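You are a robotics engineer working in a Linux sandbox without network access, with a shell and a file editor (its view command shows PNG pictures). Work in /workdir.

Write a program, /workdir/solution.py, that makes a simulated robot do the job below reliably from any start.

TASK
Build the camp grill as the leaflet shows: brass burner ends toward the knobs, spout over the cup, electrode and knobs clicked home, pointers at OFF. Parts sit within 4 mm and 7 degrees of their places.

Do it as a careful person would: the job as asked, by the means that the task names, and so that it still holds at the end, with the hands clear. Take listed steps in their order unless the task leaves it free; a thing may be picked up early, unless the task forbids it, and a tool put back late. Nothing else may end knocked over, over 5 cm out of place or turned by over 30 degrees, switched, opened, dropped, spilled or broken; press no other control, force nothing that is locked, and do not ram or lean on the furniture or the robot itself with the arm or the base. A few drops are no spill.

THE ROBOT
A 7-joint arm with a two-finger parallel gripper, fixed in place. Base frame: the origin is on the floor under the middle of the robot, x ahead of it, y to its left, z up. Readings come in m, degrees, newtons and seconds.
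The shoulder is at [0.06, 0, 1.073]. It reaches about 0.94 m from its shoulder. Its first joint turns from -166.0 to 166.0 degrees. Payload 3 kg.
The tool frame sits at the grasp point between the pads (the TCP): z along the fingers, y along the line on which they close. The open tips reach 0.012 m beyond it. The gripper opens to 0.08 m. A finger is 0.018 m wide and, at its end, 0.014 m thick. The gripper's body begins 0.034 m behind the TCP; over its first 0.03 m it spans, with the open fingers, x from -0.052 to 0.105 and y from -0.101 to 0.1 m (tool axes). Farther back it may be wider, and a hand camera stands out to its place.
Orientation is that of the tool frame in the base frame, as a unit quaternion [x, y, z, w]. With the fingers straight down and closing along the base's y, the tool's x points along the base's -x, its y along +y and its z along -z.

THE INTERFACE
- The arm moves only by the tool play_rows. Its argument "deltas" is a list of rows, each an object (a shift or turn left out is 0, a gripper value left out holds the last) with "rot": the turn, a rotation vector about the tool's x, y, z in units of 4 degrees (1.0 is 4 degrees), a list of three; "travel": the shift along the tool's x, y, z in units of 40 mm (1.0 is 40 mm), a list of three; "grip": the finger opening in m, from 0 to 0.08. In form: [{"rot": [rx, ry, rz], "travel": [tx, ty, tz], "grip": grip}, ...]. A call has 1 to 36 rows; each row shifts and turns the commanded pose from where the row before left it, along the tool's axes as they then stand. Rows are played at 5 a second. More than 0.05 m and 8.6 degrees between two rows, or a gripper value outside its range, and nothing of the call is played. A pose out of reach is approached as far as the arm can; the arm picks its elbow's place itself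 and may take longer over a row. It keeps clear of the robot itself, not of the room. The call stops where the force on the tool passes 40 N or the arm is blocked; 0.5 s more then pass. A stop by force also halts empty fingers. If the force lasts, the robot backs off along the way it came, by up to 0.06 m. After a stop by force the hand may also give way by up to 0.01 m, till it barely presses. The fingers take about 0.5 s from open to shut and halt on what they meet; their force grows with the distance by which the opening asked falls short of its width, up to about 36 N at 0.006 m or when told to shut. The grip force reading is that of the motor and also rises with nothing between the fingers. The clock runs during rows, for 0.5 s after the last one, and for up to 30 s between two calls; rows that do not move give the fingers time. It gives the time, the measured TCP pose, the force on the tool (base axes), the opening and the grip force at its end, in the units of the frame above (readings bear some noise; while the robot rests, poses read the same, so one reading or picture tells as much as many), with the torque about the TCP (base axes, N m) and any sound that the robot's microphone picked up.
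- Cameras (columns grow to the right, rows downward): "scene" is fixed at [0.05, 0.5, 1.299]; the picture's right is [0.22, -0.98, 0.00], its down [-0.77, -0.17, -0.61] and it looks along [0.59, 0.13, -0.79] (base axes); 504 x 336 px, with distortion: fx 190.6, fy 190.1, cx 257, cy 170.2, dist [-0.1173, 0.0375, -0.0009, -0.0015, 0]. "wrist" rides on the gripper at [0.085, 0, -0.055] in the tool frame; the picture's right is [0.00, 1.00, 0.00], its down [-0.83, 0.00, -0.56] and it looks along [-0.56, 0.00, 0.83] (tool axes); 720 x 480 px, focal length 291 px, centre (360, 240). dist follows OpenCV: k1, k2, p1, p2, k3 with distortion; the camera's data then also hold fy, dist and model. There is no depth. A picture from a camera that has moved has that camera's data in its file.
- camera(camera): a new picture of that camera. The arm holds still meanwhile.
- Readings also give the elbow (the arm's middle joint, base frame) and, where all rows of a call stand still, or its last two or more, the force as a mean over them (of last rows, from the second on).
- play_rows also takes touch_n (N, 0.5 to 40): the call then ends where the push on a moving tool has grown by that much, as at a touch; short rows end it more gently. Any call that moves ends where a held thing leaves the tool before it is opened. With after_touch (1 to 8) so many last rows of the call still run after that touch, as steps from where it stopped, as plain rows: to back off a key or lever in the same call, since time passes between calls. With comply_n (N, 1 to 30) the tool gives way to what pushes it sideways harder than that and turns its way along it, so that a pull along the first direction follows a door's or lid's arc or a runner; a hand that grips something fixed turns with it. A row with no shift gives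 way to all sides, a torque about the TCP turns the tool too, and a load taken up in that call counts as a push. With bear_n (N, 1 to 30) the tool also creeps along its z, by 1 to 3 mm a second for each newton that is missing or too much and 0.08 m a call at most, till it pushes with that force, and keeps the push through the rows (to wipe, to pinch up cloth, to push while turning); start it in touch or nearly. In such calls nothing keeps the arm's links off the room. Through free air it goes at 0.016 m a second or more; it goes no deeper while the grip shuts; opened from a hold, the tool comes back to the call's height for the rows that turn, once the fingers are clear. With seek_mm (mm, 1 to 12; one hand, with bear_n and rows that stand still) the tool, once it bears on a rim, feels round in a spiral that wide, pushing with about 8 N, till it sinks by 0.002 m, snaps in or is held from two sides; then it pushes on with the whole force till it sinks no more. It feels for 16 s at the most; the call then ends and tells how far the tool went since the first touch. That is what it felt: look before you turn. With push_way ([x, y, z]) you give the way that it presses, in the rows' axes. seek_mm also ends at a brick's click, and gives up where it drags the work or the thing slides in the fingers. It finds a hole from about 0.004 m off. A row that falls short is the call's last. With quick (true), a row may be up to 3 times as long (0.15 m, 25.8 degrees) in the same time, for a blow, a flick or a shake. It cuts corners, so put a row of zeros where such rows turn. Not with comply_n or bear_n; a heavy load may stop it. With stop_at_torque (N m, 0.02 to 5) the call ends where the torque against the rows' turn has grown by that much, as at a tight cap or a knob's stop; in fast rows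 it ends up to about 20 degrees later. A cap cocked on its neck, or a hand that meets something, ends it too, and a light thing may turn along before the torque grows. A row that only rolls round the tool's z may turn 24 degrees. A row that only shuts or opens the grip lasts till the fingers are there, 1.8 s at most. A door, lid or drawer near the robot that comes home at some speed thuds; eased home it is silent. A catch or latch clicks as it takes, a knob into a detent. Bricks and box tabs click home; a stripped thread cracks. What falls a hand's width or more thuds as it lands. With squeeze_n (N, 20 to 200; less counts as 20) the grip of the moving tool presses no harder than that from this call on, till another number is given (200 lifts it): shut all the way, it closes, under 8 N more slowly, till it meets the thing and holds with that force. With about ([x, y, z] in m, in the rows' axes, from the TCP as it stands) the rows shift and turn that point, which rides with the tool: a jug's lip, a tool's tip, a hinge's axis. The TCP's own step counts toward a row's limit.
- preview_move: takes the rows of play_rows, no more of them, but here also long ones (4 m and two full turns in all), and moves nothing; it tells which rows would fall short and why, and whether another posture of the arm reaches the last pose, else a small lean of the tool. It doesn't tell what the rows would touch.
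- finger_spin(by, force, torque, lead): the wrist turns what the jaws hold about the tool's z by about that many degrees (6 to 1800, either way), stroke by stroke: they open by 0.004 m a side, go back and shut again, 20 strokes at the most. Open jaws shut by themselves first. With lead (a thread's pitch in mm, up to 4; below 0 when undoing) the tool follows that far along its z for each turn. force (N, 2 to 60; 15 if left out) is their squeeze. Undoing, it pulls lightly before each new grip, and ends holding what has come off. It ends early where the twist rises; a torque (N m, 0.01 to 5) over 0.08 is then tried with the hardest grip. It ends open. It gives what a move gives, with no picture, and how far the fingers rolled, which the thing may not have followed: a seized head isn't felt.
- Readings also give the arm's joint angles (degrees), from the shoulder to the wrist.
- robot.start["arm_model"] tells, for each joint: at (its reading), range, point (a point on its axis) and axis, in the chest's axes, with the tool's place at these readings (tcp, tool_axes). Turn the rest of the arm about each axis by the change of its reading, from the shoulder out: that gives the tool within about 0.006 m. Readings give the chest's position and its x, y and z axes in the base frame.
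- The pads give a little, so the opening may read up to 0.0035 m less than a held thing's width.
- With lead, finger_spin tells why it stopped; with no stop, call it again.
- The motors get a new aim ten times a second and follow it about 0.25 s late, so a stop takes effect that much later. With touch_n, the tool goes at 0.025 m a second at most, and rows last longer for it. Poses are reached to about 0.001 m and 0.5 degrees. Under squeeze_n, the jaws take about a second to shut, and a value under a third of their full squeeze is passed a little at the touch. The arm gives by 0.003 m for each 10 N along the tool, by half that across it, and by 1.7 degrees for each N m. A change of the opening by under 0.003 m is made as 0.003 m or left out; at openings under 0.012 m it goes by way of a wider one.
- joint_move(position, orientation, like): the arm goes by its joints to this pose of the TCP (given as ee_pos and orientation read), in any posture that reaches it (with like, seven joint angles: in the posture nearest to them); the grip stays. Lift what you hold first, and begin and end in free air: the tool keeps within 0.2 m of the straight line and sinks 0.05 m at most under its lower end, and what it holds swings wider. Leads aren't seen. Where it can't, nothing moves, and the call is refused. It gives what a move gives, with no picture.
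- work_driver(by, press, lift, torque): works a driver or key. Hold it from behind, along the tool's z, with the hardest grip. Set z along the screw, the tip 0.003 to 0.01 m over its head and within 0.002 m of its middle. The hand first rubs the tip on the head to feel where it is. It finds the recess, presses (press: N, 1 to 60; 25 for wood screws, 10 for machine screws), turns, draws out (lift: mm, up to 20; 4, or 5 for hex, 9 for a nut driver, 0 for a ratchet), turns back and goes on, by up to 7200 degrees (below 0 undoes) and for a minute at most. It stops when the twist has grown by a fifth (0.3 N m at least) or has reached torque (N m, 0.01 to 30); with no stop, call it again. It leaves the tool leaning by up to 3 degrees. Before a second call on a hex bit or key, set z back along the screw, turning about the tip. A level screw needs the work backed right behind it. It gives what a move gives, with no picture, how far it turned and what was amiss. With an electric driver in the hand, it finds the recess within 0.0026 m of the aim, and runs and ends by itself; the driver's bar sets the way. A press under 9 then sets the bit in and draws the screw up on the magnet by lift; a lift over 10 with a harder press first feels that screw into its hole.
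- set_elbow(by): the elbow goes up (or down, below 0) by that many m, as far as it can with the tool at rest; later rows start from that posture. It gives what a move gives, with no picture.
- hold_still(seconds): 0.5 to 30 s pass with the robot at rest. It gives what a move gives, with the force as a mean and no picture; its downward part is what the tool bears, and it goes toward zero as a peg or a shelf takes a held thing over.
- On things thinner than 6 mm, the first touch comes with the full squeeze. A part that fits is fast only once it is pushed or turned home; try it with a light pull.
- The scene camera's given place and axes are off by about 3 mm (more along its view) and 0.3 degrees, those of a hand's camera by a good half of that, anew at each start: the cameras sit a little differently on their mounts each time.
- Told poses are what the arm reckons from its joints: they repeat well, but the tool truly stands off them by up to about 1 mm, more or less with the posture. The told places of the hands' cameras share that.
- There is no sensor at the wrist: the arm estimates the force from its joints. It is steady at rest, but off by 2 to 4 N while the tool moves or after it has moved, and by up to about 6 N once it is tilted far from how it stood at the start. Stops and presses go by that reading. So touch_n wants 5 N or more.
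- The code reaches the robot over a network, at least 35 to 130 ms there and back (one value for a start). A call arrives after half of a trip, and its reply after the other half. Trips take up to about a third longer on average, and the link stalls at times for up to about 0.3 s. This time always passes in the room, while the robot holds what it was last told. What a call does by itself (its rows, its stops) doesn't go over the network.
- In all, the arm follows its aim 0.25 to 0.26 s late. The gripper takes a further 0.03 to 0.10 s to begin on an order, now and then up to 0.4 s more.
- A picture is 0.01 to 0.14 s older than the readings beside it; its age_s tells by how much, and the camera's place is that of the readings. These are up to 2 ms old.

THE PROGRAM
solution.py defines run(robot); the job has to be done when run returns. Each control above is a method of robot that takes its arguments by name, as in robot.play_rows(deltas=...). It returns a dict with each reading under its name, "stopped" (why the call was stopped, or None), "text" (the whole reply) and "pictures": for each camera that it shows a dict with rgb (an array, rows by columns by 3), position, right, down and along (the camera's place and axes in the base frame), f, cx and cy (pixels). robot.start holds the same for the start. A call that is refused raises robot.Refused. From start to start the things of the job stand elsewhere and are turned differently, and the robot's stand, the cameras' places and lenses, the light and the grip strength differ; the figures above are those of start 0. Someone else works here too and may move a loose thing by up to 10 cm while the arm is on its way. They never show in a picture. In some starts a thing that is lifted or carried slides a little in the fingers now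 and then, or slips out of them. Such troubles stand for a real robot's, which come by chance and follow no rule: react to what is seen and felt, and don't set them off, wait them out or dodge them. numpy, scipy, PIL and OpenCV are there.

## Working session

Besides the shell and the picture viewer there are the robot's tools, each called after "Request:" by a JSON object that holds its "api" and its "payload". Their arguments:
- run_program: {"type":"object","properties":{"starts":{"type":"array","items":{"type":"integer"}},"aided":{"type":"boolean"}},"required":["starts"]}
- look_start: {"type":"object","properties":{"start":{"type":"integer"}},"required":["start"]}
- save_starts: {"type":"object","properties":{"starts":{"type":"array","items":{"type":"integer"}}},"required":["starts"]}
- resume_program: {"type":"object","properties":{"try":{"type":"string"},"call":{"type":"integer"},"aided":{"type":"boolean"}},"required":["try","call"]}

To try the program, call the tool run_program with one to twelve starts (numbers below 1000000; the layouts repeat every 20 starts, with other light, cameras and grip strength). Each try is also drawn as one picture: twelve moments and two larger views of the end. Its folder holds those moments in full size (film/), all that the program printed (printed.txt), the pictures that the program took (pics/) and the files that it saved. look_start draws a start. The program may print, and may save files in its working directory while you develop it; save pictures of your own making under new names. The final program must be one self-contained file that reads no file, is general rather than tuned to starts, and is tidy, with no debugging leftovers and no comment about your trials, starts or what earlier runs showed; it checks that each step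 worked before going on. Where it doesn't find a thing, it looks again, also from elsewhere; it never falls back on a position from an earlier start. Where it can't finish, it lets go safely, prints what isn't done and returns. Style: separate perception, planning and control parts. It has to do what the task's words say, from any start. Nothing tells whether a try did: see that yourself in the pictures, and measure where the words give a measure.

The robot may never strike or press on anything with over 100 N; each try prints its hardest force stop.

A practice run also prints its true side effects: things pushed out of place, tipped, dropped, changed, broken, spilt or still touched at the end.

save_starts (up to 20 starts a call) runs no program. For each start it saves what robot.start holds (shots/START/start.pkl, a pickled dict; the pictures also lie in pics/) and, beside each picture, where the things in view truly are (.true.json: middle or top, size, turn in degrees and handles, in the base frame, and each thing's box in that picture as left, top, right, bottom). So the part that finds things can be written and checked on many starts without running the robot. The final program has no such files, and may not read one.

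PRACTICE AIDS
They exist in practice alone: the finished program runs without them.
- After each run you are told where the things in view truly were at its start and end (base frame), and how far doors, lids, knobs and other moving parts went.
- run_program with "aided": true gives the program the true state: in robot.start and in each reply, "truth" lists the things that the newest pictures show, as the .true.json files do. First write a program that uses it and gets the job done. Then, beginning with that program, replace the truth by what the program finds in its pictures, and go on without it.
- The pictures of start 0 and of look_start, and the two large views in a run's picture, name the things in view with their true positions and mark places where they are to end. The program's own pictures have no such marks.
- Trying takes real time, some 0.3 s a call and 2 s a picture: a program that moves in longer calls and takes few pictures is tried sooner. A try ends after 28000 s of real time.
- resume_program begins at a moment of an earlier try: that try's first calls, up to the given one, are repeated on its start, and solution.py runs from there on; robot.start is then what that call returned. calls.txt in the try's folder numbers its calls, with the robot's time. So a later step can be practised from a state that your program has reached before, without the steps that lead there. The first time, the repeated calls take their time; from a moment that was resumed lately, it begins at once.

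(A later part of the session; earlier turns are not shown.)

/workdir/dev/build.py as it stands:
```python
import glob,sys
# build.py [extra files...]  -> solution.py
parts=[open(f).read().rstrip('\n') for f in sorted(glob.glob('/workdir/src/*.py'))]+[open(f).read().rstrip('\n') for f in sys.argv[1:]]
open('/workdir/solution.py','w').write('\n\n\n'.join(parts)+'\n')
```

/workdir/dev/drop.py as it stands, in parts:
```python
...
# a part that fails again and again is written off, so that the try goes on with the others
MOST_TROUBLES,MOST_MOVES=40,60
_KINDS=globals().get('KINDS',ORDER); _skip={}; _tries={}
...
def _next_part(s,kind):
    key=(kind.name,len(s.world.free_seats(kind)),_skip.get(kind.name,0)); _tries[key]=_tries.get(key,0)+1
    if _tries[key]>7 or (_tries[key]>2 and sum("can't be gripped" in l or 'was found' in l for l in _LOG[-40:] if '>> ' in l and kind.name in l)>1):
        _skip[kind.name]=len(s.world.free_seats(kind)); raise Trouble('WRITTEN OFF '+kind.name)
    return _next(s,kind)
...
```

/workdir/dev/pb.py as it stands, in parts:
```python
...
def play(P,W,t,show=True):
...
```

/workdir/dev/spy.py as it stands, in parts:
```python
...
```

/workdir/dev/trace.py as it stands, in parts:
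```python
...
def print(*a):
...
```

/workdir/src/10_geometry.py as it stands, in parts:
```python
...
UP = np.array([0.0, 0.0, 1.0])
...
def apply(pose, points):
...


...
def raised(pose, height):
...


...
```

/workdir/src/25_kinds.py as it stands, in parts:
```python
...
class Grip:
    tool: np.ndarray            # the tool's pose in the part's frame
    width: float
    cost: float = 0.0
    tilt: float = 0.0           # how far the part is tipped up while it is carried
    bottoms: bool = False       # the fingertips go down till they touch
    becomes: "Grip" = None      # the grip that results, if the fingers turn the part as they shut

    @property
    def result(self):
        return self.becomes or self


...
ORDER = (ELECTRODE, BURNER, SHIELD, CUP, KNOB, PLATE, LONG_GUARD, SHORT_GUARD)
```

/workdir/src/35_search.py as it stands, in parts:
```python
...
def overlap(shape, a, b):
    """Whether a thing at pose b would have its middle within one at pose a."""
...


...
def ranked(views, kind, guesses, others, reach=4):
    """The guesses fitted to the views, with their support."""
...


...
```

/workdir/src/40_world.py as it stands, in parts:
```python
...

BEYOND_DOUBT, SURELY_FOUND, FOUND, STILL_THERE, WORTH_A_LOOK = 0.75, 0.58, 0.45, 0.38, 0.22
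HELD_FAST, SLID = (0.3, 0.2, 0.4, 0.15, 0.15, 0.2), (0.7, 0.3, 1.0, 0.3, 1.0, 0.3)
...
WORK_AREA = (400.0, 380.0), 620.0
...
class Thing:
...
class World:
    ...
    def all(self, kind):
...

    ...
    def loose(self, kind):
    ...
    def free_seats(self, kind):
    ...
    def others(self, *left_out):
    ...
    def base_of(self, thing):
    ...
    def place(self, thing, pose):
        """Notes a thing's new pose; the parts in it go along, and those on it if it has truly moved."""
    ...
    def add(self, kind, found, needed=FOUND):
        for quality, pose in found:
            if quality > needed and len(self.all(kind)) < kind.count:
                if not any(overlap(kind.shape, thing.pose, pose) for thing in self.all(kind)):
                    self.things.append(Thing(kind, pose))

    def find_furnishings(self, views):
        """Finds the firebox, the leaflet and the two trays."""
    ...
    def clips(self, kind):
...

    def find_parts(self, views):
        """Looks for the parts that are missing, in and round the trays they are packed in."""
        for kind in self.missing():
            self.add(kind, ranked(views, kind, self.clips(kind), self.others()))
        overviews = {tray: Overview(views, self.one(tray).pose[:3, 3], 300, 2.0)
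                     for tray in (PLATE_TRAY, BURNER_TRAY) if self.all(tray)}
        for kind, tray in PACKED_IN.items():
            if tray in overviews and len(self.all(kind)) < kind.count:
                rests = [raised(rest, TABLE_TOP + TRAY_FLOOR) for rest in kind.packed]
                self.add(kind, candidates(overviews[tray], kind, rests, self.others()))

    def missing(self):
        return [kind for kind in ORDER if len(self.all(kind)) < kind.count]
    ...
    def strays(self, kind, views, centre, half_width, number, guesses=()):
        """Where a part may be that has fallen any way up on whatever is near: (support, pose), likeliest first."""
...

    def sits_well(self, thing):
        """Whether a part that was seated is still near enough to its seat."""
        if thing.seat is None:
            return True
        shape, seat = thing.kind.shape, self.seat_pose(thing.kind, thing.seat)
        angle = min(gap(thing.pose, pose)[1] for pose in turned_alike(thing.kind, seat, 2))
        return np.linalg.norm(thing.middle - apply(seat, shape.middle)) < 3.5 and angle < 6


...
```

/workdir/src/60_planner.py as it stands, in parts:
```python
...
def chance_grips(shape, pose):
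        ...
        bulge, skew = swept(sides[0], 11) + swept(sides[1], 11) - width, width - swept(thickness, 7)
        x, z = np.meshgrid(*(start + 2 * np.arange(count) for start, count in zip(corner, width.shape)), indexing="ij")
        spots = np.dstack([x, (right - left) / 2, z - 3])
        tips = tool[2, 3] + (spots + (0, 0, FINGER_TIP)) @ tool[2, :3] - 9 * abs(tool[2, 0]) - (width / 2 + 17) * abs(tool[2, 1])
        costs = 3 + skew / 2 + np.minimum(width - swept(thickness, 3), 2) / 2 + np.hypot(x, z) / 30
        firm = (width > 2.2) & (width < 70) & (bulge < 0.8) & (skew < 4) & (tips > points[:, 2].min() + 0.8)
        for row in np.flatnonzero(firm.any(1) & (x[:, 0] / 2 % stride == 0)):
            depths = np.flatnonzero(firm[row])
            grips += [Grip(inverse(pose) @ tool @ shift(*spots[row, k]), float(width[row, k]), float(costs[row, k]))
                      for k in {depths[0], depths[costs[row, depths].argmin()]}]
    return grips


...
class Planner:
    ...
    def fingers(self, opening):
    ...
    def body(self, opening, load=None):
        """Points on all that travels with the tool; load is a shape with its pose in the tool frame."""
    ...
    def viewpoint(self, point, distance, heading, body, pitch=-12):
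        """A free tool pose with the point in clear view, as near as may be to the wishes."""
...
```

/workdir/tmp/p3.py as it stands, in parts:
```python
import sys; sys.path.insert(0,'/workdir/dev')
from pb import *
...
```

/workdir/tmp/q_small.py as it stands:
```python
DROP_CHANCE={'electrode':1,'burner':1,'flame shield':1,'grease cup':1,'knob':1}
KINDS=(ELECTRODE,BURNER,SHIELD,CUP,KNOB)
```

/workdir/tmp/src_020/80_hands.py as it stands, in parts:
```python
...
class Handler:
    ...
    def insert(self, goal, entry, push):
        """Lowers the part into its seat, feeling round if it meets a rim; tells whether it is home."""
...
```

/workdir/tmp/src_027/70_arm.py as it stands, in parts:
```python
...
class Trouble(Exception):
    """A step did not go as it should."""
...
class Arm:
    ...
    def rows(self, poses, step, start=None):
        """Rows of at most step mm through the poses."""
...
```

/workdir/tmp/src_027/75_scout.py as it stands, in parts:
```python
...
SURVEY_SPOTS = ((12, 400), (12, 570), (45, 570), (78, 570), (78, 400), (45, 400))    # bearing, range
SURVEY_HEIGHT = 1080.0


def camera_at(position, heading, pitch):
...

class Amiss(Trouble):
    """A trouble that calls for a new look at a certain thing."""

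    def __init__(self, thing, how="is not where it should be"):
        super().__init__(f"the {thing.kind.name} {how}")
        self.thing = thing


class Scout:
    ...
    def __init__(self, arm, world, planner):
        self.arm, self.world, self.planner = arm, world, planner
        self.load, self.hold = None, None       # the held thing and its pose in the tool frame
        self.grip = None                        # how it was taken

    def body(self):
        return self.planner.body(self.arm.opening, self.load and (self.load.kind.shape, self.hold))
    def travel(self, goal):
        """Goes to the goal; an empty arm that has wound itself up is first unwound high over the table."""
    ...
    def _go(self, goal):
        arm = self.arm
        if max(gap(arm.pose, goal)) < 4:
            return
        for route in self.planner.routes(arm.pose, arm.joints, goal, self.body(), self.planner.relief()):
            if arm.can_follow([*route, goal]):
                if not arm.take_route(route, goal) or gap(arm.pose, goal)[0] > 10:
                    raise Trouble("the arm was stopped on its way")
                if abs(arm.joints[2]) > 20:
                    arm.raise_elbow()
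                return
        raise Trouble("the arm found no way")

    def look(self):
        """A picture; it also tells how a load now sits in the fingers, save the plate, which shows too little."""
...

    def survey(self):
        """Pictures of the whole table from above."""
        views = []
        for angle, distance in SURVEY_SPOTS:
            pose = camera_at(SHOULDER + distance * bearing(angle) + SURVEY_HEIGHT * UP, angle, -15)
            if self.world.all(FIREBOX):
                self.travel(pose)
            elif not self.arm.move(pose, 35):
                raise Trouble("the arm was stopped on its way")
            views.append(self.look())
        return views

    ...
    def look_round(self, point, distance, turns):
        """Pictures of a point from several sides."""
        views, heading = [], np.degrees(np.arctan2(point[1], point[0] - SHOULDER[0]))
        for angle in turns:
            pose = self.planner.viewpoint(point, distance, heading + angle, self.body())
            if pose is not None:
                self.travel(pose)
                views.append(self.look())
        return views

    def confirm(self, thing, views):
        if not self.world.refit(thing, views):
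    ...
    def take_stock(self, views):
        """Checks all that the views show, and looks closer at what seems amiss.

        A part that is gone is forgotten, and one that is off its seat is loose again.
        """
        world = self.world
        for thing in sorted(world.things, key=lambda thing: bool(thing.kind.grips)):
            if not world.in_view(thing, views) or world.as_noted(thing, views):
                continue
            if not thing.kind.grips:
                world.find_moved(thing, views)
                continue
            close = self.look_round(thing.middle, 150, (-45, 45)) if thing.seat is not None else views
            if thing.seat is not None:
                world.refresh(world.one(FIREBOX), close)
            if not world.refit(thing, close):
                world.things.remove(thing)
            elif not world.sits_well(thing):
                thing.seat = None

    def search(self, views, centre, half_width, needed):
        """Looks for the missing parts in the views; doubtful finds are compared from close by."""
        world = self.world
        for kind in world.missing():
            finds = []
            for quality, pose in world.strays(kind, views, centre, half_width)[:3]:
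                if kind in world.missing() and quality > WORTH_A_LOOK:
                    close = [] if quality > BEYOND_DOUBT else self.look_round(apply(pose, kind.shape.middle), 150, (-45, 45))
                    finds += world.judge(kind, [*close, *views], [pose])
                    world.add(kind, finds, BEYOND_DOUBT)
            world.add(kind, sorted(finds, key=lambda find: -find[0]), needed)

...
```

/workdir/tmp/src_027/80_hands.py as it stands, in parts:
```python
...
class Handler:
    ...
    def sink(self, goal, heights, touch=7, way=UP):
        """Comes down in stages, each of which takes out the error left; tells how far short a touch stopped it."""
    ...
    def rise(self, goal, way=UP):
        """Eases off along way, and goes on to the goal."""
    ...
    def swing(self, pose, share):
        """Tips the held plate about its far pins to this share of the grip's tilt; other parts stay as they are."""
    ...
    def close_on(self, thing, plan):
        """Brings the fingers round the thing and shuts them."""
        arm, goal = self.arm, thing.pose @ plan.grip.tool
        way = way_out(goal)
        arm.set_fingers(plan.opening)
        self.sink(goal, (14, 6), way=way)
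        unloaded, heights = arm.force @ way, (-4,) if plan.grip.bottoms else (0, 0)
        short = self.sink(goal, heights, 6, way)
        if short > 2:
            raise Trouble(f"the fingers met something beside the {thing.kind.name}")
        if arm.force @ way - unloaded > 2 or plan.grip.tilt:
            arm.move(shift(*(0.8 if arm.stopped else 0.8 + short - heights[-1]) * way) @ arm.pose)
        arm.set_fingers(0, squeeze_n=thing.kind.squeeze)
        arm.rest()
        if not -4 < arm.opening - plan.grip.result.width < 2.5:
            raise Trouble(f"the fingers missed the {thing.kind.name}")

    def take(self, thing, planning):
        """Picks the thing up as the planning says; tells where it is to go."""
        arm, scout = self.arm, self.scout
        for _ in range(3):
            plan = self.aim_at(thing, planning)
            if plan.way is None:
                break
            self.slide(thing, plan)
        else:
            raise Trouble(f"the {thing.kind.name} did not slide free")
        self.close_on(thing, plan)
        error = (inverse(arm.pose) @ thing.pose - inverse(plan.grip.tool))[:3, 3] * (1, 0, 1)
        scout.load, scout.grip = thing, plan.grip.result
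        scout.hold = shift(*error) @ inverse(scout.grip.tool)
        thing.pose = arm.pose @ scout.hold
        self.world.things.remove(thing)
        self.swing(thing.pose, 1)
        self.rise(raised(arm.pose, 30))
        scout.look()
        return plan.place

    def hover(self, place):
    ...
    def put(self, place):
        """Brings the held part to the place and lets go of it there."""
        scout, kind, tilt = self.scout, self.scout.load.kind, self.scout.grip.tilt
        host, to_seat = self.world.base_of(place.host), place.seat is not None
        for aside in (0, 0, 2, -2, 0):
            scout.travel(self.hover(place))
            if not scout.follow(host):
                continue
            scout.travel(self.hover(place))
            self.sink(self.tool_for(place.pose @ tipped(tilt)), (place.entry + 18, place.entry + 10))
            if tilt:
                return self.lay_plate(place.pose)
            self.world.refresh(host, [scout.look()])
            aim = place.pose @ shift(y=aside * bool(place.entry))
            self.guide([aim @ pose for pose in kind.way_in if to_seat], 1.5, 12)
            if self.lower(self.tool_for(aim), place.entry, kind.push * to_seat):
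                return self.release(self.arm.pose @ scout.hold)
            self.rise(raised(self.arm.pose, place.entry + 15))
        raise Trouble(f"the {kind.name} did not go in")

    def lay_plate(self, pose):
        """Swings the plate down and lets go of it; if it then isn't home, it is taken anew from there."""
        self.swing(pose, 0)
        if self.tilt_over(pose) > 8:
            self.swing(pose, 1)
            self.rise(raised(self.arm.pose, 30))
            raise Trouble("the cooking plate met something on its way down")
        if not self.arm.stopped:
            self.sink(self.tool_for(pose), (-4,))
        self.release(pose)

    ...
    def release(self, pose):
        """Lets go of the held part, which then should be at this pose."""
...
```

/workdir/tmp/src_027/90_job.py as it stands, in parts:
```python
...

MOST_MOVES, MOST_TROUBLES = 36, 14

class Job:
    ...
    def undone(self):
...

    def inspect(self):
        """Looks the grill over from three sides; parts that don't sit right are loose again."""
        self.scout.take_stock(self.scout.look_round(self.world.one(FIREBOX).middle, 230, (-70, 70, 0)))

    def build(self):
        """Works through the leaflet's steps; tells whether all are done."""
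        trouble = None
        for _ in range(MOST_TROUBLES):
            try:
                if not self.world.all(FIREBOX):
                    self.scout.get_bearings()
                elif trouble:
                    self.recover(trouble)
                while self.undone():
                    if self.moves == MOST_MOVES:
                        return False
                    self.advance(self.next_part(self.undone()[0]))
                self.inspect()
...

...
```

View /workdir/start0/pics/000_scene.png

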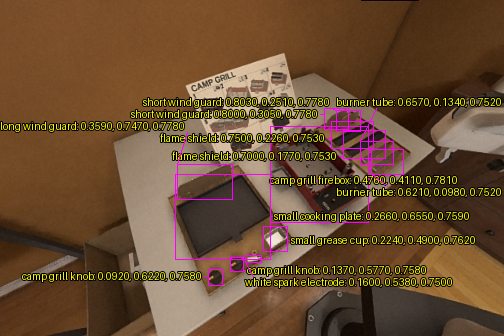

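```bash
cd /workdir; pkill -f bench.py; cat > tmp/e1.py <<'EOF'
import sys
sys.path.insert(0,'/workdir/dev'); from ed import sub
src=open('/workdir/src/75_scout.py').read()
a=src.index('    def search(self, views, centre, half_width, needed):')
src=src[:a]+'''    def search(self, kinds, views, centre, half_width, needed):
        """Looks for missing parts in the views, and at the likeliest finds from close by."""
        world = self.world
        for kind in kinds:
            finds = []
            for quality, pose in world.strays(kind, views, centre, half_width, 4):
                if kind in world.missing() and quality > WORTH_A_LOOK:
                    middle = apply(pose, kind.shape.middle)
                    finds += world.strays(kind, [*self.look_round(middle, 150, (-45, 45)), *views], middle, 45, 1, [pose])
                    world.add(kind, finds, SURELY_FOUND)
            world.add(kind, sorted(finds, key=merit, reverse=True), needed)

    def track_down(self, point):
        """Brings the world up to date round a point, and over the whole table if a part is still missing.

        What has fallen is looked for first, since it may hide other things.
        """
        world = self.world
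        views = self.look_round(point, 220, (0, -75, 75))
        self.search(world.missing(), views, point, 170, FOUND)
        self.search(self.take_stock(views), views, point, 170, FOUND)
        if world.missing():
            self.wide_searches += 1
            views = self.survey(SURVEY_TURNS[self.wide_searches % len(SURVEY_TURNS)])
            self.take_stock(views)
            world.find_furnishings(views)
            world.find_parts(views, SURELY_FOUND)
            self.search(world.missing(), views, *WORK_AREA, FOUND)
'''
open('/workdir/src/75_scout.py','w').write(src)
sub('75_scout.py','''SURVEY_HEIGHT = 1080.0
''','''SURVEY_HEIGHT = 1080.0
SURVEY_TURNS = (-50, 0, 50)     # how the camera is turned in one wide search after the other
''')
sub('75_scout.py','''        self.grip = None                        # how it was taken
''','''        self.grip = None                        # how it was taken
        self.wide_searches = 0
''')
sub('75_scout.py','''    def survey(self):''','''    def survey(self, turned=0):''')
sub('75_scout.py','''SURVEY_HEIGHT * UP, angle, -15)''','''SURVEY_HEIGHT * UP, angle + turned, -15)''')
sub('75_scout.py','''            pose = self.planner.viewpoint(point, distance, heading + angle, self.body())
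            if pose is not None:
                self.travel(pose)
                views.append(self.look())
        return views
''','''            pose = self.planner.viewpoint(point, distance, heading + angle, self.body())
            if pose is not None:
                with suppress(NoWay):
                    self.travel(pose)
                    views.append(self.look())
        return views or [self.look()]
''')
sub('75_scout.py','''        raise Trouble("the arm found no way")''','''        raise NoWay("the arm found no way")''')
sub('75_scout.py','''class Amiss(Trouble):''','''class NoWay(Trouble):
    """The arm can't get to a pose."""


class Amiss(Trouble):''')
sub('75_scout.py','''        """Checks all that the views show, and looks closer at what seems amiss.

        A part that is gone is forgotten, and one that is off its seat is loose again.
        """
        world = self.world
''','''        """Checks all that the views show, and looks closer at what seems amiss; tells which kinds went missing.

        A part that is gone is forgotten, and one that is off its seat is loose again.
        """
        world, gone = self.world, []
''')
sub('75_scout.py','''                world.things.remove(thing)
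            elif not world.sits_well(thing):
                thing.seat = None
''','''                world.things.remove(thing)
                gone.append(thing.kind)
            elif not world.sits_well(thing):
                thing.seat = None
        return [kind for kind in ORDER if kind in gone]
''')
sub('40_world.py','''                if not any(overlap(kind.shape, thing.pose, pose) for thing in self.all(kind)):
                    self.things.append(Thing(kind, pose))
''','''                if not any(overlap(kind.shape, thing.pose, pose) for thing in self.all(kind)):
                    seats = [seat for seat in self.free_seats(kind) if self.sits_well(Thing(kind, pose, seat), 1.5)]
                    self.things.append(Thing(kind, pose, *seats[:1]))
''')
sub('40_world.py','''    def sits_well(self, thing):''','''    def sits_well(self, thing, within=3.5):''')
sub('40_world.py','''apply(seat, shape.middle)) < 3.5 and''','''apply(seat, shape.middle)) < within and''')
sub('40_world.py','''    def find_parts(self, views):''','''    def find_parts(self, views, needed=FOUND):''')
sub('40_world.py','''ranked(views, kind, self.clips(kind), self.others()))''','''ranked(views, kind, self.clips(kind), self.others()), needed)''')
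sub('40_world.py','''kind, rests, self.others()))

    def missing''','''kind, rests, self.others()), needed)

    def missing''')
# handler
sub('25_kinds.py','''    becomes: "Grip" = None ''','''    doubt: float = 0.0          # by how much the part may turn out narrower
    becomes: "Grip" = None ''')
sub('60_planner.py','''float(width[row, k]), float(costs[row, k]))''','''float(width[row, k]), float(costs[row, k]), doubt=6)''')
sub('80_hands.py','''        if not -4 < arm.opening - plan.grip.result.width < 2.5:''','''        if not -4 - plan.grip.doubt < arm.opening - plan.grip.result.width < 2.5 + plan.grip.doubt / 2:''')
sub('80_hands.py','''        self.swing(thing.pose, 1)
        self.rise(raised(arm.pose, 30))
        scout.look()''','''        self.swing(thing.pose, 1)
        if not arm.play(arm.rows([thing.pose @ pose for pose in plan.swing], 20), touch_n=14):
            raise Trouble(f"the {thing.kind.name} met something on its way up")
        self.rise(raised(arm.pose, 30))
        scout.look()''')
sub('80_hands.py','''        host, to_seat = self.world.base_of(place.host), place.seat is not None
''','''        host, to_seat = self.world.base_of(place.host), place.seat is not None
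        if len(place.swing):
            return self.lay_over(place)
''')
sub('80_hands.py','''    def lay_plate(self, pose):''','''    def lay_over(self, place):
        """Sets a hanging part on its end and lays it down, while it pivots in the fingers."""
        first, *others = [place.pose @ pose for pose in place.swing]
        self.scout.travel(raised(first, 40))
        self.sink(first, (15, 0))
        self.arm.play(self.arm.rows(others, 10), touch_n=20)
        self.release(place.pose)

    def lay_plate(self, pose):''')
sub('90_job.py','''MOST_MOVES, MOST_TROUBLES = 36, 14''','''MOST_MOVES, MOST_TROUBLES, MOST_WIDE_SEARCHES = 36, 14, 5''')
sub('90_job.py','''                    if self.moves == MOST_MOVES:
''','''                    if self.moves == MOST_MOVES or self.is_lost(self.undone()[0]):
''')
sub('90_job.py','''    def inspect(self):''','''    def is_lost(self, kind):
        return not self.world.loose(kind) and self.scout.wide_searches >= MOST_WIDE_SEARCHES

    def inspect(self):''')
EOF
python3 tmp/e1.py; cat src/30_fit.py | head -130
```

```text
# ----------------------------------------------------------------------------
# Perception: fitting the models to pictures
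# ----------------------------------------------------------------------------

NOMINAL_MOUNT = frame(unit([[0, 1, 0], [-0.827, 0, -0.5623], [-0.5623, 0, 0.827]]).T, (85, 0, -55))

# Bounds of log(red / green), log(green / blue) and log(green), with the table as white.
COLOURS = {
    "dark": ((-0.15, -0.20, -4.00), (0.16, 0.16, -0.70)),
    "steel": ((-0.10, -0.12, -0.70), (0.10, 0.14, 1.00)),
    "white": ((-0.10, -0.10, -0.40), (0.12, 0.20, 1.00)),
    "red": ((0.50, -0.20, -2.00), (1.20, 0.15, -0.30)),
    "tan": ((0.12, 0.23, -1.00), (0.26, 0.42, 0.00)),
    "brass": ((0.18, 0.75, -1.30), (0.50, 2.20, 0.40)),
    "orange": ((0.20, 0.55, -0.70), (0.55, 2.20, 0.70)),
}
COLOUR_BLUR = (0.05, 0.08, 0.2)


class Lens:
    """What is learnt about the wrist camera in a run: its place on the tool and its white."""

    def __init__(self):
        self.mount = NOMINAL_MOUNT
        self.white = np.full(3, 150.0)

    def likeness(self, rgb, colour):
        """How well raw pixel values match a named colour, from 0 to 1."""
        level = np.log((rgb + 4) / (self.white + 4)).astype(np.float32)
        features = (level[..., 0] - level[..., 1], level[..., 1] - level[..., 2], level[..., 1])
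        excess = sum((np.maximum(np.maximum(low - value, value - high), 0) / blur) ** 2
                     for value, low, high, blur in zip(features, *COLOURS[colour], COLOUR_BLUR))
        return np.exp(-0.5 * excess)


class View:
    """A wrist picture with the tool's pose and the finger opening that go with it."""

    def __init__(self, picture, tool, opening, lens):
        self.rgb = np.asarray(picture["rgb"])
        self.focal = float(picture["f"])
        self.centre = np.array([picture["cx"], picture["cy"]], float) - 0.5
        self.tool, self.opening, self.lens = tool, opening, lens
        self.size = np.array(self.rgb.shape[1::-1])
        self.gain = 200.0 / max(np.percentile(self.rgb[::4, ::4], 95), 20.0)
        self.image = cv2.GaussianBlur(self.rgb.astype(np.float32) * np.float32(self.gain), (0, 0), 0.6)
        self.riders = [(finger_shape(opening, 1.2), frame())]      # what rides on the tool and hides things
        self.fresh = np.ones(self.rgb.shape[:2], np.uint8)          # the pixels whose edges count

    @property
    def camera(self):
        return self.tool @ self.lens.mount

    def pixels(self, in_camera):
        return in_camera[..., :2] / np.maximum(in_camera[..., 2:], 1.0) * self.focal + self.centre

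    def project(self, points):
        return self.pixels(apply(inverse(self.camera), points))

    def contains(self, pixels, border=4):
        return ((pixels > border) & (pixels < self.size - (border + 1, border + 14))).all(-1)

    def shows(self, points, others=()):
        """Which points of the base frame are in the picture, with nothing known in front."""
        shown = self.contains(self.project(points))
        for shape, pose in [*((shape, self.tool @ pose) for shape, pose in self.riders), *others]:
            if shown.any():
                local = inverse(pose)
                shown[shown] = ~shape.hides(apply(local, self.camera[:3, 3]), apply(local, points[shown]), 0.3)
        return shown

    def colours(self, points):
        return sample(self.image, self.project(points)[None])[0] / self.gain


def sample(image, pixels):
    return cv2.remap(image, np.ascontiguousarray(pixels, np.float32), None, cv2.INTER_LINEAR,
                     borderMode=cv2.BORDER_REPLICATE)


def visible_edges(view, shape, pose, others=(), reach=2):
    """The model's edge points that the view should show: points, pixels, normals, indices."""
    to_camera = inverse(view.camera) @ pose
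    eye = inverse(to_camera)[:3, 3]
    points, tangents = shape.edges_from(eye)
    pixels = view.pixels(apply(to_camera, points))
    along = view.pixels(apply(to_camera, points + tangents)) - pixels
    depth = apply(to_camera, points)[:, 2]
    keep = view.contains(pixels) & (np.linalg.norm(along, axis=1) * depth > 0.2 * view.focal)
    keep[:len(shape.fine)] &= ~shape.fine | (reach * depth[:len(shape.fine)] < 1.6 * view.focal)
    keep[keep] = view.fresh[tuple(np.round(pixels[keep]).astype(int).T[::-1])] > 0
    keep[keep] = view.shows(apply(pose, points[keep]), others)
    keep[keep] = ~shape.hides(eye, points[keep])
    along = unit(along[keep])
    return points[keep], pixels[keep], np.c_[-along[:, 1], along[:, 0]], np.flatnonzero(keep)


def unexplained(view, things):
    """The view without the edges that the known things account for."""
    rest = copy(view)
    rest.fresh = view.fresh.copy()
    for k, (shape, pose) in enumerate(things):
        _, pixels, normals, _ = visible_edges(view, shape, pose, things[:k] + things[k + 1:])
        along = 4 * normals[:, ::-1] * (1, -1)
        cv2.polylines(rest.fresh, list(np.round(np.stack([pixels - along, pixels + along], 1)).astype(np.int32)), False, 0, 3)
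    return rest


def nearest_edges(view, pixels, normals, reach):
    """Along each normal, the offset in pixels of the likeliest edge, and its strength."""
    steps = np.arange(-reach - 1.0, reach + 1.01, 0.5)
    line = pixels[:, None] + steps[None, :, None] * normals[:, None]
    along = np.c_[normals[:, 1], -normals[:, 0]][:, None]
    profile = sum(sample(view.image, line + k * along) for k in (-1.5, -0.5, 0.5, 1.5)) / 4
    slope = np.linalg.norm(profile[:, 2:] - profile[:, :-2], axis=2) / np.sqrt(3)
    left, middle, right = slope[:, :-2], slope[:, 1:-1], slope[:, 2:]
    merit = np.sqrt(middle) * np.exp(-(steps[2:-2] / reach) ** 2) * ((middle >= left) & (middle > right))
    best = np.arange(len(pixels)), merit.argmax(1)
    bend = np.minimum(left[best] - 2 * middle[best] + right[best], -1e-6)
    offset = steps[2:-2][best[1]] + np.clip(0.25 * (left[best] - right[best]) / bend, -0.25, 0.25)
    level = profile[:, 2:-2].mean(2)[best]
    return offset, np.where(merit[best] > 0, middle[best] * np.sqrt(120.0 / (level + 20.0)), 0.0)


def match_edges(view, shape, pose, reach, others=()):
    """For each edge point: its place, how a shift moves it across the edge, the gap, a weight."""
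    points, pixels, normals, _ = visible_edges(view, shape, pose, others, reach)
    if not len(points):
        return np.zeros((0, 3)), np.zeros((0, 3)), np.zeros(0), np.zeros(0)
    offset, strength = nearest_edges(view, pixels, normals, reach)
```

```bash
cd /workdir; python3 dev/build.py dev/spy.py dev/trace.py tmp/q_small.py dev/drop.py; python3 -m pyflakes solution.py 2>&1 | head; python3 -c "
import time; t=time.time(); import solution; print(time.time()-t)"; cat tmp/c4.py | head -40; grep -n "WORK_AREA" src/*.py
```

```text
python3.13: No module named pyflakes
0.7944989204406738
import sys; sys.path.insert(0,'/workdir/dev')
from data import *
for run in sys.argv[1:]:
    V,L=load(run); m=V[0].lens.mount; V[0].lens.mount=NOMINAL_MOUNT
    if 'white' not in L['views'][-1]:
        g=grid_of(np.arange(-200,950,15),np.arange(-200,950,15),[740]); r=np.hypot(g[:,0]-60,g[:,1]); az=np.degrees(np.arctan2(g[:,1],g[:,0]-60))
        V[0].lens.white=table_white(V[:6],g[(r>400)&(r<750)&(az>5)&(az<85)])
    LF=layout_full(int(run.split('start')[1])%20); t0=time.time()
    W=World(); W.find_furnishings(V[:6]); fb=W.one(FIREBOX)
    fb.pose=calibrate([V[2],V[5],*V[6:10]],FIREBOX.shape,fb.pose)
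    for t in W.things:
        if t is not fb: W.settle(t,V[:6])
    W.find_parts(V[:6]); out=[]
    for k in (PLATE_TRAY,BURNER_TRAY):
        t=W.one(k); e=np.round(to_twist(inverse(LF.one(k).pose)@t.pose)[[0,1,5]],1); W.refit(t,V[:6]); out.append('%s %.2f'%(e,t.support))
    bad=[t.kind.name for t in W.things if t.kind.grips and min(np.linalg.norm(t.middle-u.middle) for u in LF.all(t.kind) or [t])>4]
    print(run,out,[k.name for k in W.missing()],bad,'%.0fs'%(time.time()-t0),flush=True)
src/40_world.py:10:WORK_AREA = (400.0, 380.0), 620.0
src/40_world.py:138:        overview = Overview(views, *WORK_AREA, 4.0)
src/75_scout.py:187:            self.search(world.missing(), views, *WORK_AREA, FOUND)
```

```bash
cd /workdir; cat > dev/lint.py <<'EOF'
import ast, builtins, symtable, glob, re
src=''.join(open(f).read()+'\n' for f in sorted(glob.glob('/workdir/src/*.py')))
top=symtable.symtable(src,'s','exec'); defined={s.get_name() for s in top.get_symbols() if s.is_assigned() or s.is_imported() or s.is_namespace()}
def walk(t):
    for s in t.get_symbols():
        if s.is_global() and s.is_referenced() and s.get_name() not in defined and not hasattr(builtins,s.get_name()): print('undefined',s.get_name(),'in',t.get_name())
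        if t.get_type()=='function' and s.is_local() and not s.is_referenced() and not s.is_parameter() and s.get_name()!='_' and not any(s.get_name() in [x.get_name() for x in c.get_symbols()] for c in t.get_children()): print('unused local',s.get_name(),'in',t.get_name())
    for c in t.get_children(): walk(c)
walk(top)
tree=ast.parse(src); names={n.name for n in ast.walk(tree) if isinstance(n,(ast.FunctionDef,ast.ClassDef))}|defined
for n in sorted(names):
    if len(re.findall(r'\b'+n+r'\b',src))<2 and not n.startswith('__') and n!='run': print('unused',n)
attrs={n.attr for n in ast.walk(tree) if isinstance(n,ast.Attribute) and isinstance(n.value,(ast.Name,ast.Attribute)) and (getattr(n.value,'id',None) or getattr(n.value,'attr',None)) in ('self','world','scout','planner','arm','handler','kind','relief','grip','plan','place') and isinstance(n.ctx,ast.Load)}
stored={n.attr for n in ast.walk(tree) if isinstance(n,ast.Attribute) and isinstance(n.ctx,ast.Store)}|{n.target.id for n in ast.walk(tree) if isinstance(n,ast.AnnAssign)}|{t.id for n in ast.walk(tree) if isinstance(n,ast.Assign) for t in n.targets if isinstance(t,ast.Name)}
print('unknown attrs',attrs-stored-names)
print('long lines',sum(len(l)>130 for l in src.split('\n')),'lines',src.count('\n'))
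EOF
python3 dev/lint.py; sed -i 's/^MOST_TROUBLES,MOST_MOVES=40,60/MOST_TROUBLES,MOST_MOVES,MOST_WIDE_SEARCHES=24,50,99/; s/_tries\[key\]>7 or (_tries\[key\]>2/_tries[key]>6 or (_tries[key]>1/; s/and kind.name in l)>1):/and kind.name in l)>0):/' dev/drop.py; tail -12 dev/drop.py
```

```text
unused local k in shield_shape
unused local end in shield_shape
unused local side in guard_shape
unused local slanted in guard_kind
unused local points in guard_kind
unused local x in room
unused local y in room
unused local z in room
unused local target in likely_poses
unused local middle in look_alikes
unused local low in lying_on
unused local high in lying_on
unused local fitted in refit
unused local overview in strays
unused local relief in strays
unused local clear in usable
unused local tool in picks
unused local firebox in stands
unused local way in standoff
unused local side in standoff
unused local ray in viewpoint
unused BEYOND_DOUBT
unknown attrs set()
long lines 3 lines 2517
# a part that fails again and again is written off, so that the try goes on with the others
MOST_TROUBLES,MOST_MOVES,MOST_WIDE_SEARCHES=24,50,99
_KINDS=globals().get('KINDS',ORDER); _skip={}; _tries={}
_free=World.free_seats
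Job.undone=lambda s:[k for k in _KINDS if len(s.world.free_seats(k))>_skip.get(k.name,0)]
_next=Job.next_part
def _next_part(s,kind):
    key=(kind.name,len(s.world.free_seats(kind)),_skip.get(kind.name,0)); _tries[key]=_tries.get(key,0)+1
    if _tries[key]>6 or (_tries[key]>1 and sum("can't be gripped" in l or 'was found' in l for l in _LOG[-40:] if '>> ' in l and kind.name in l)>0):
        _skip[kind.name]=len(s.world.free_seats(kind)); raise Trouble('WRITTEN OFF '+kind.name)
    return _next(s,kind)
Job.next_part=_next_part
```

```bash
cd /workdir; sed -i 's/^BEYOND_DOUBT, SURELY_FOUND, FOUND, STILL_THERE, WORTH_A_LOOK = 0.75, /SURELY_FOUND, FOUND, STILL_THERE, WORTH_A_LOOK = /' src/40_world.py; sed -i "/unused local/d" dev/lint.py; python3 dev/lint.py; python3 dev/build.py dev/spy.py dev/trace.py tmp/q_small.py dev/drop.py; rm -rf tmp/src_028; cp -r src tmp/src_028
```

```text
unknown attrs set()
long lines 3 lines 2517
```

Request:
{"api": "run_program", "payload": {"starts": [1,3,5,8], "aided": true}}

```text
start 1: the program ran to its end; ended at 1764 s after 908 calls; force stops 0; side effects: none; picture: runs/028_start1/film.png
truly, at the start (base frame, m): camp grill firebox middle [0.445, 0.368, 0.781], turned -47.0 degrees; burner tube middle [0.585, 0.062, 0.752], turned -45.0 degrees; flame shield middle [0.665, 0.141, 0.753], turned -45.0 degrees; burner tube middle [0.622, 0.098, 0.752], turned -45.0 degrees; flame shield middle [0.714, 0.191, 0.753], turned -45.0 degrees; long wind guard middle [0.323, 0.712, 0.778], turned -45.0 degrees; short wind guard middle [0.765, 0.27, 0.778], turned -45.0 degrees; short wind guard middle [0.767, 0.216, 0.778], turned -45.0 degrees; small grease cup middle [0.189, 0.455, 0.762], turned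 -45.0 degrees; small cooking plate middle [0.231, 0.619, 0.759], turned -45.0 degrees; camp grill knob middle [0.057, 0.587, 0.758], turned -45.0 degrees; camp grill knob middle [0.105, 0.56, 0.758], turned -39.0 degrees; white spark electrode middle [0.147, 0.521, 0.75], turned -145.0 degrees; burner tray middle [0.679, 0.156, 0.751], turned -45.0 degrees
truly, at the end (base frame, m): camp grill firebox middle [0.445, 0.368, 0.781], turned -47.0 degrees; flame shield middle [0.473, 0.431, 0.801], turned -47.0 degrees; flame shield middle [0.406, 0.371, 0.801], turned -47.0 degrees; long wind guard middle [0.323, 0.712, 0.778], turned -45.0 degrees; short wind guard middle [0.765, 0.27, 0.778], turned -45.0 degrees; short wind guard middle [0.767, 0.216, 0.778], turned -45.0 degrees; small grease cup middle [0.353, 0.32, 0.787], turned -47.0 degrees; small cooking plate middle [0.231, 0.619, 0.759], turned -45.0 degrees; camp grill knob middle [0.52, 0.249, 0.816], turned -47.0 degrees; camp grill knob middle [0.585, 0.311, 0.816], turned -47.0 degrees; white spark electrode middle [0.439, 0.4, 0.784], turned 123.0 degrees; camp grill leaflet middle [0.76, 0.533, 0.873], turned -37.0 degrees; burner tray middle [0.679, 0.155, 0.751], turned -45.0 degrees; camp grill plate tray middle [0.223, 0.611, 0.751], turned -45.0 degrees
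DROP electrode | electrode down | electrode down | DROP burner | DROP burner | DROP flame shield | DROP flame shield | DROP grease cup | DROP knob | knob amiss | DROP knob | grill is built

start 3: the program ran to its end; ended at 1818 s after 887 calls; force stops 0; side effects: none; picture: runs/028_start3/film.png
truly, at the start (base frame, m): camp grill firebox middle [0.456, 0.449, 0.781], turned 139.0 degrees; burner tube middle [0.586, 0.133, 0.752], turned -45.0 degrees; flame shield middle [0.665, 0.212, 0.753], turned -45.0 degrees; burner tube middle [0.622, 0.169, 0.752], turned -45.0 degrees; flame shield middle [0.714, 0.261, 0.753], turned -45.0 degrees; long wind guard middle [0.323, 0.783, 0.778], turned -45.0 degrees; short wind guard middle [0.765, 0.341, 0.778], turned -45.0 degrees; short wind guard middle [0.767, 0.286, 0.778], turned -45.0 degrees; small grease cup middle [0.189, 0.525, 0.762], turned -45.0 degrees; small cooking plate middle [0.231, 0.69, 0.759], turned -45.0 degrees; camp grill knob middle [0.057, 0.658, 0.758], turned -45.0 degrees; camp grill knob middle [0.102, 0.612, 0.758], turned -45.0 degrees; white spark electrode middle [0.141, 0.573, 0.768], turned -45.0 degrees; camp grill plate tray middle [0.223, 0.682, 0.751], turned -45.0 degrees
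truly, at the end (base frame, m): camp grill firebox middle [0.456, 0.449, 0.781], turned 138.0 degrees; flame shield middle [0.434, 0.385, 0.801], turned -42.0 degrees; burner tube middle [0.524, 0.291, 0.75], turned 48.0 degrees; flame shield middle [0.493, 0.452, 0.801], turned -42.0 degrees; long wind guard middle [0.323, 0.783, 0.778], turned -45.0 degrees; short wind guard middle [0.765, 0.34, 0.778], turned -45.0 degrees; short wind guard middle [0.767, 0.285, 0.778], turned -45.0 degrees; small grease cup middle [0.542, 0.506, 0.787], turned -41.0 degrees; small cooking plate middle [0.231, 0.69, 0.759], turned -45.0 degrees; camp grill knob middle [0.37, 0.561, 0.816], turned 139.0 degrees; camp grill knob middle [0.311, 0.494, 0.816], turned 138.0 degrees; white spark electrode middle [0.464, 0.418, 0.784], turned -84.0 degrees; camp grill leaflet middle [0.744, 0.607, 0.873], turned -37.0 degrees; burner tray middle [0.678, 0.225, 0.751], turned -45.0 degrees; camp grill plate tray middle [0.223, 0.682, 0.751], turned -45.0 degrees
DROP electrode | DROP burner | DROP burner | burner NOGRIP | WRITTEN OFF burner | a part slipped from fingers | DROP flame shield | DROP flame shield | flame shield down | DROP grease cup | grease cup down | DROP knob | DROP knob | grill is built

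start 5: the program ran to its end; ended at 1624 s after 833 calls; force stops 0; side effects: none; picture: runs/028_start5/film.png
truly, at the start (base frame, m): camp grill firebox middle [0.421, 0.35, 0.781], turned -45.0 degrees; burner tube middle [0.55, 0.027, 0.752], turned -45.0 degrees; flame shield middle [0.629, 0.106, 0.753], turned -45.0 degrees; burner tube middle [0.586, 0.063, 0.752], turned -45.0 degrees; flame shield middle [0.679, 0.156, 0.753], turned -45.0 degrees; long wind guard middle [0.288, 0.677, 0.778], turned -45.0 degrees; short wind guard middle [0.73, 0.235, 0.778], turned -45.0 degrees; short wind guard middle [0.732, 0.18, 0.778], turned -45.0 degrees; small grease cup middle [0.153, 0.419, 0.762], turned -45.0 degrees; small cooking plate middle [0.195, 0.584, 0.759], turned -45.0 degrees; camp grill knob middle [0.021, 0.552, 0.758], turned -45.0 degrees; camp grill knob middle [0.066, 0.506, 0.758], turned -45.0 degrees; white spark electrode middle [0.117, 0.486, 0.751], turned 70.0 degrees
truly, at the end (base frame, m): camp grill firebox middle [0.421, 0.35, 0.781], turned -45.0 degrees; flame shield middle [0.381, 0.351, 0.801], turned -45.0 degrees; flame shield middle [0.447, 0.413, 0.801], turned -45.0 degrees; long wind guard middle [0.288, 0.677, 0.778], turned -45.0 degrees; short wind guard middle [0.73, 0.235, 0.778], turned -45.0 degrees; short wind guard middle [0.732, 0.18, 0.778], turned -45.0 degrees; small grease cup middle [0.331, 0.299, 0.787], turned -45.0 degrees; small cooking plate middle [0.195, 0.584, 0.759], turned -45.0 degrees; camp grill knob middle [0.563, 0.297, 0.816], turned -45.0 degrees; camp grill knob middle [0.499, 0.233, 0.816], turned -45.0 degrees; white spark electrode middle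 [0.414, 0.382, 0.784], turned 125.0 degrees; camp grill leaflet middle [0.642, 0.58, 0.873], turned -59.0 degrees; burner tray middle [0.643, 0.12, 0.751], turned -45.0 degrees; camp grill plate tray middle [0.187, 0.576, 0.751], turned -45.0 degrees
DROP electrode | electrode down | DROP burner | DROP burner | DROP flame shield | flame shield amiss | DROP flame shield | DROP grease cup | DROP knob | DROP knob | knob down | grill is built

start 8: the program ran to its end; ended at 2097 s after 981 calls; force stops 6, the hardest at 53 N; side effects: none; picture: runs/028_start8/film.png
truly, at the start (base frame, m): camp grill firebox middle [0.401, 0.265, 0.781], turned -140.0 degrees; burner tube middle [0.55, -0.044, 0.752], turned -45.0 degrees; flame shield middle [0.629, 0.035, 0.753], turned -45.0 degrees; burner tube middle [0.586, -0.008, 0.752], turned -45.0 degrees; flame shield middle [0.679, 0.085, 0.753], turned -45.0 degrees; long wind guard middle [0.288, 0.606, 0.778], turned -45.0 degrees; short wind guard middle [0.73, 0.164, 0.778], turned -45.0 degrees; short wind guard middle [0.732, 0.109, 0.778], turned -45.0 degrees; small grease cup middle [0.154, 0.349, 0.762], turned -45.0 degrees; small cooking plate middle [0.195, 0.513, 0.759], turned -45.0 degrees; camp grill knob middle [0.021, 0.481, 0.758], turned -45.0 degrees; camp grill knob middle [0.082, 0.438, 0.758], turned 137.0 degrees; white spark electrode middle [0.105, 0.397, 0.768], turned -45.0 degrees; burner tray middle [0.643, 0.049, 0.751], turned -45.0 degrees
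truly, at the end (base frame, m): camp grill firebox middle [0.401, 0.265, 0.781], turned -140.0 degrees; burner tube middle [0.462, 0.235, 0.777], turned -140.0 degrees; flame shield middle [0.404, 0.303, 0.801], turned 40.0 degrees; burner tube middle [0.577, -0.02, 0.752], turned -46.0 degrees; flame shield middle [0.461, 0.237, 0.801], turned 39.0 degrees; long wind guard middle [0.288, 0.606, 0.778], turned -45.0 degrees; short wind guard middle [0.73, 0.164, 0.778], turned -45.0 degrees; short wind guard middle [0.732, 0.109, 0.778], turned -45.0 degrees; small grease cup middle [0.357, 0.36, 0.787], turned -140.0 degrees; small cooking plate middle [0.194, 0.514, 0.759], turned -45.0 degrees; camp grill knob middle [0.021, 0.481, 0.758], turned -45.0 degrees; camp grill knob middle [0.335, 0.121, 0.823], turned -140.0 degrees; white spark electrode middle [0.433, 0.269, 0.784], turned -105.0 degrees; camp grill leaflet middle [0.619, 0.518, 0.873], turned -54.0 degrees; camp grill plate tray middle [0.187, 0.506, 0.751], turned -45.0 degrees
le "solution.py", line 2565, in g
    r=f(self,*a,**k)
  File "solution.py", line 1394, in strays
    if np.abs(apply(guess, shape.middle) - centre)[:2].max() < half_width])
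              ~~~~~~~~~~~~~~~~~~~~~~~~~~~^~~~~~~~
ValueError: operands could not be broadcast together with shapes (3,) (2,) 

DROP electrode | DROP burner | DROP burner | burner down | burner amiss | burner down | fingers missed burner | burner amiss | WRITTEN OFF burner | DROP flame shield | DROP flame shield | flame shield amiss | DROP grease cup | DROP knob | knob did not go in
```

```bash
cd /workdir; sed -i 's/np.abs(apply(guess, shape.middle) - centre)\[:2\].max()/np.abs(apply(guess, shape.middle)[:2] - centre[:2]).max()/' src/40_world.py; for s in 1 3 5 8; do tail -1 runs/028_start$s/trace.txt; done; grep -n ">> " runs/028_start8/trace.txt | cut -c1-100
```

```text
[908|v162] cpu 787
[887|v159] cpu 954
[833|v147] cpu 668
[981|v171] cpu 1263
12:[58|v12] >> let go on purpose: electrode
41:[122|v23] >> electrode in place
53:[144|v26] >> let go on purpose: burner
84:[203|v37] >> burner in place
109:[232|v42] >> let go on purpose: burner
164:[300|v55] >> burner set down on the way
172:[309|v57] >> the burner is not where it should be
233:[377|v70] >> burner set down on the way
263:[402|v74] >> the fingers missed the burner
281:[430|v80] >> the burner is not where it should be
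290:[446|v83] >> WRITTEN OFF burner
309:[484|v89] >> let go on purpose: flame shield
341:[545|v100] >> flame shield in place
367:[591|v107] >> let go on purpose: flame shield
398:[658|v120] >> the flame shield is not where it should be
423:[697|v126] >> let go on purpose: grease cup
453:[763|v137] >> grease cup in place
466:[788|v140] >> let go on purpose: knob
535:[916|v158] >> the knob did not go in
```

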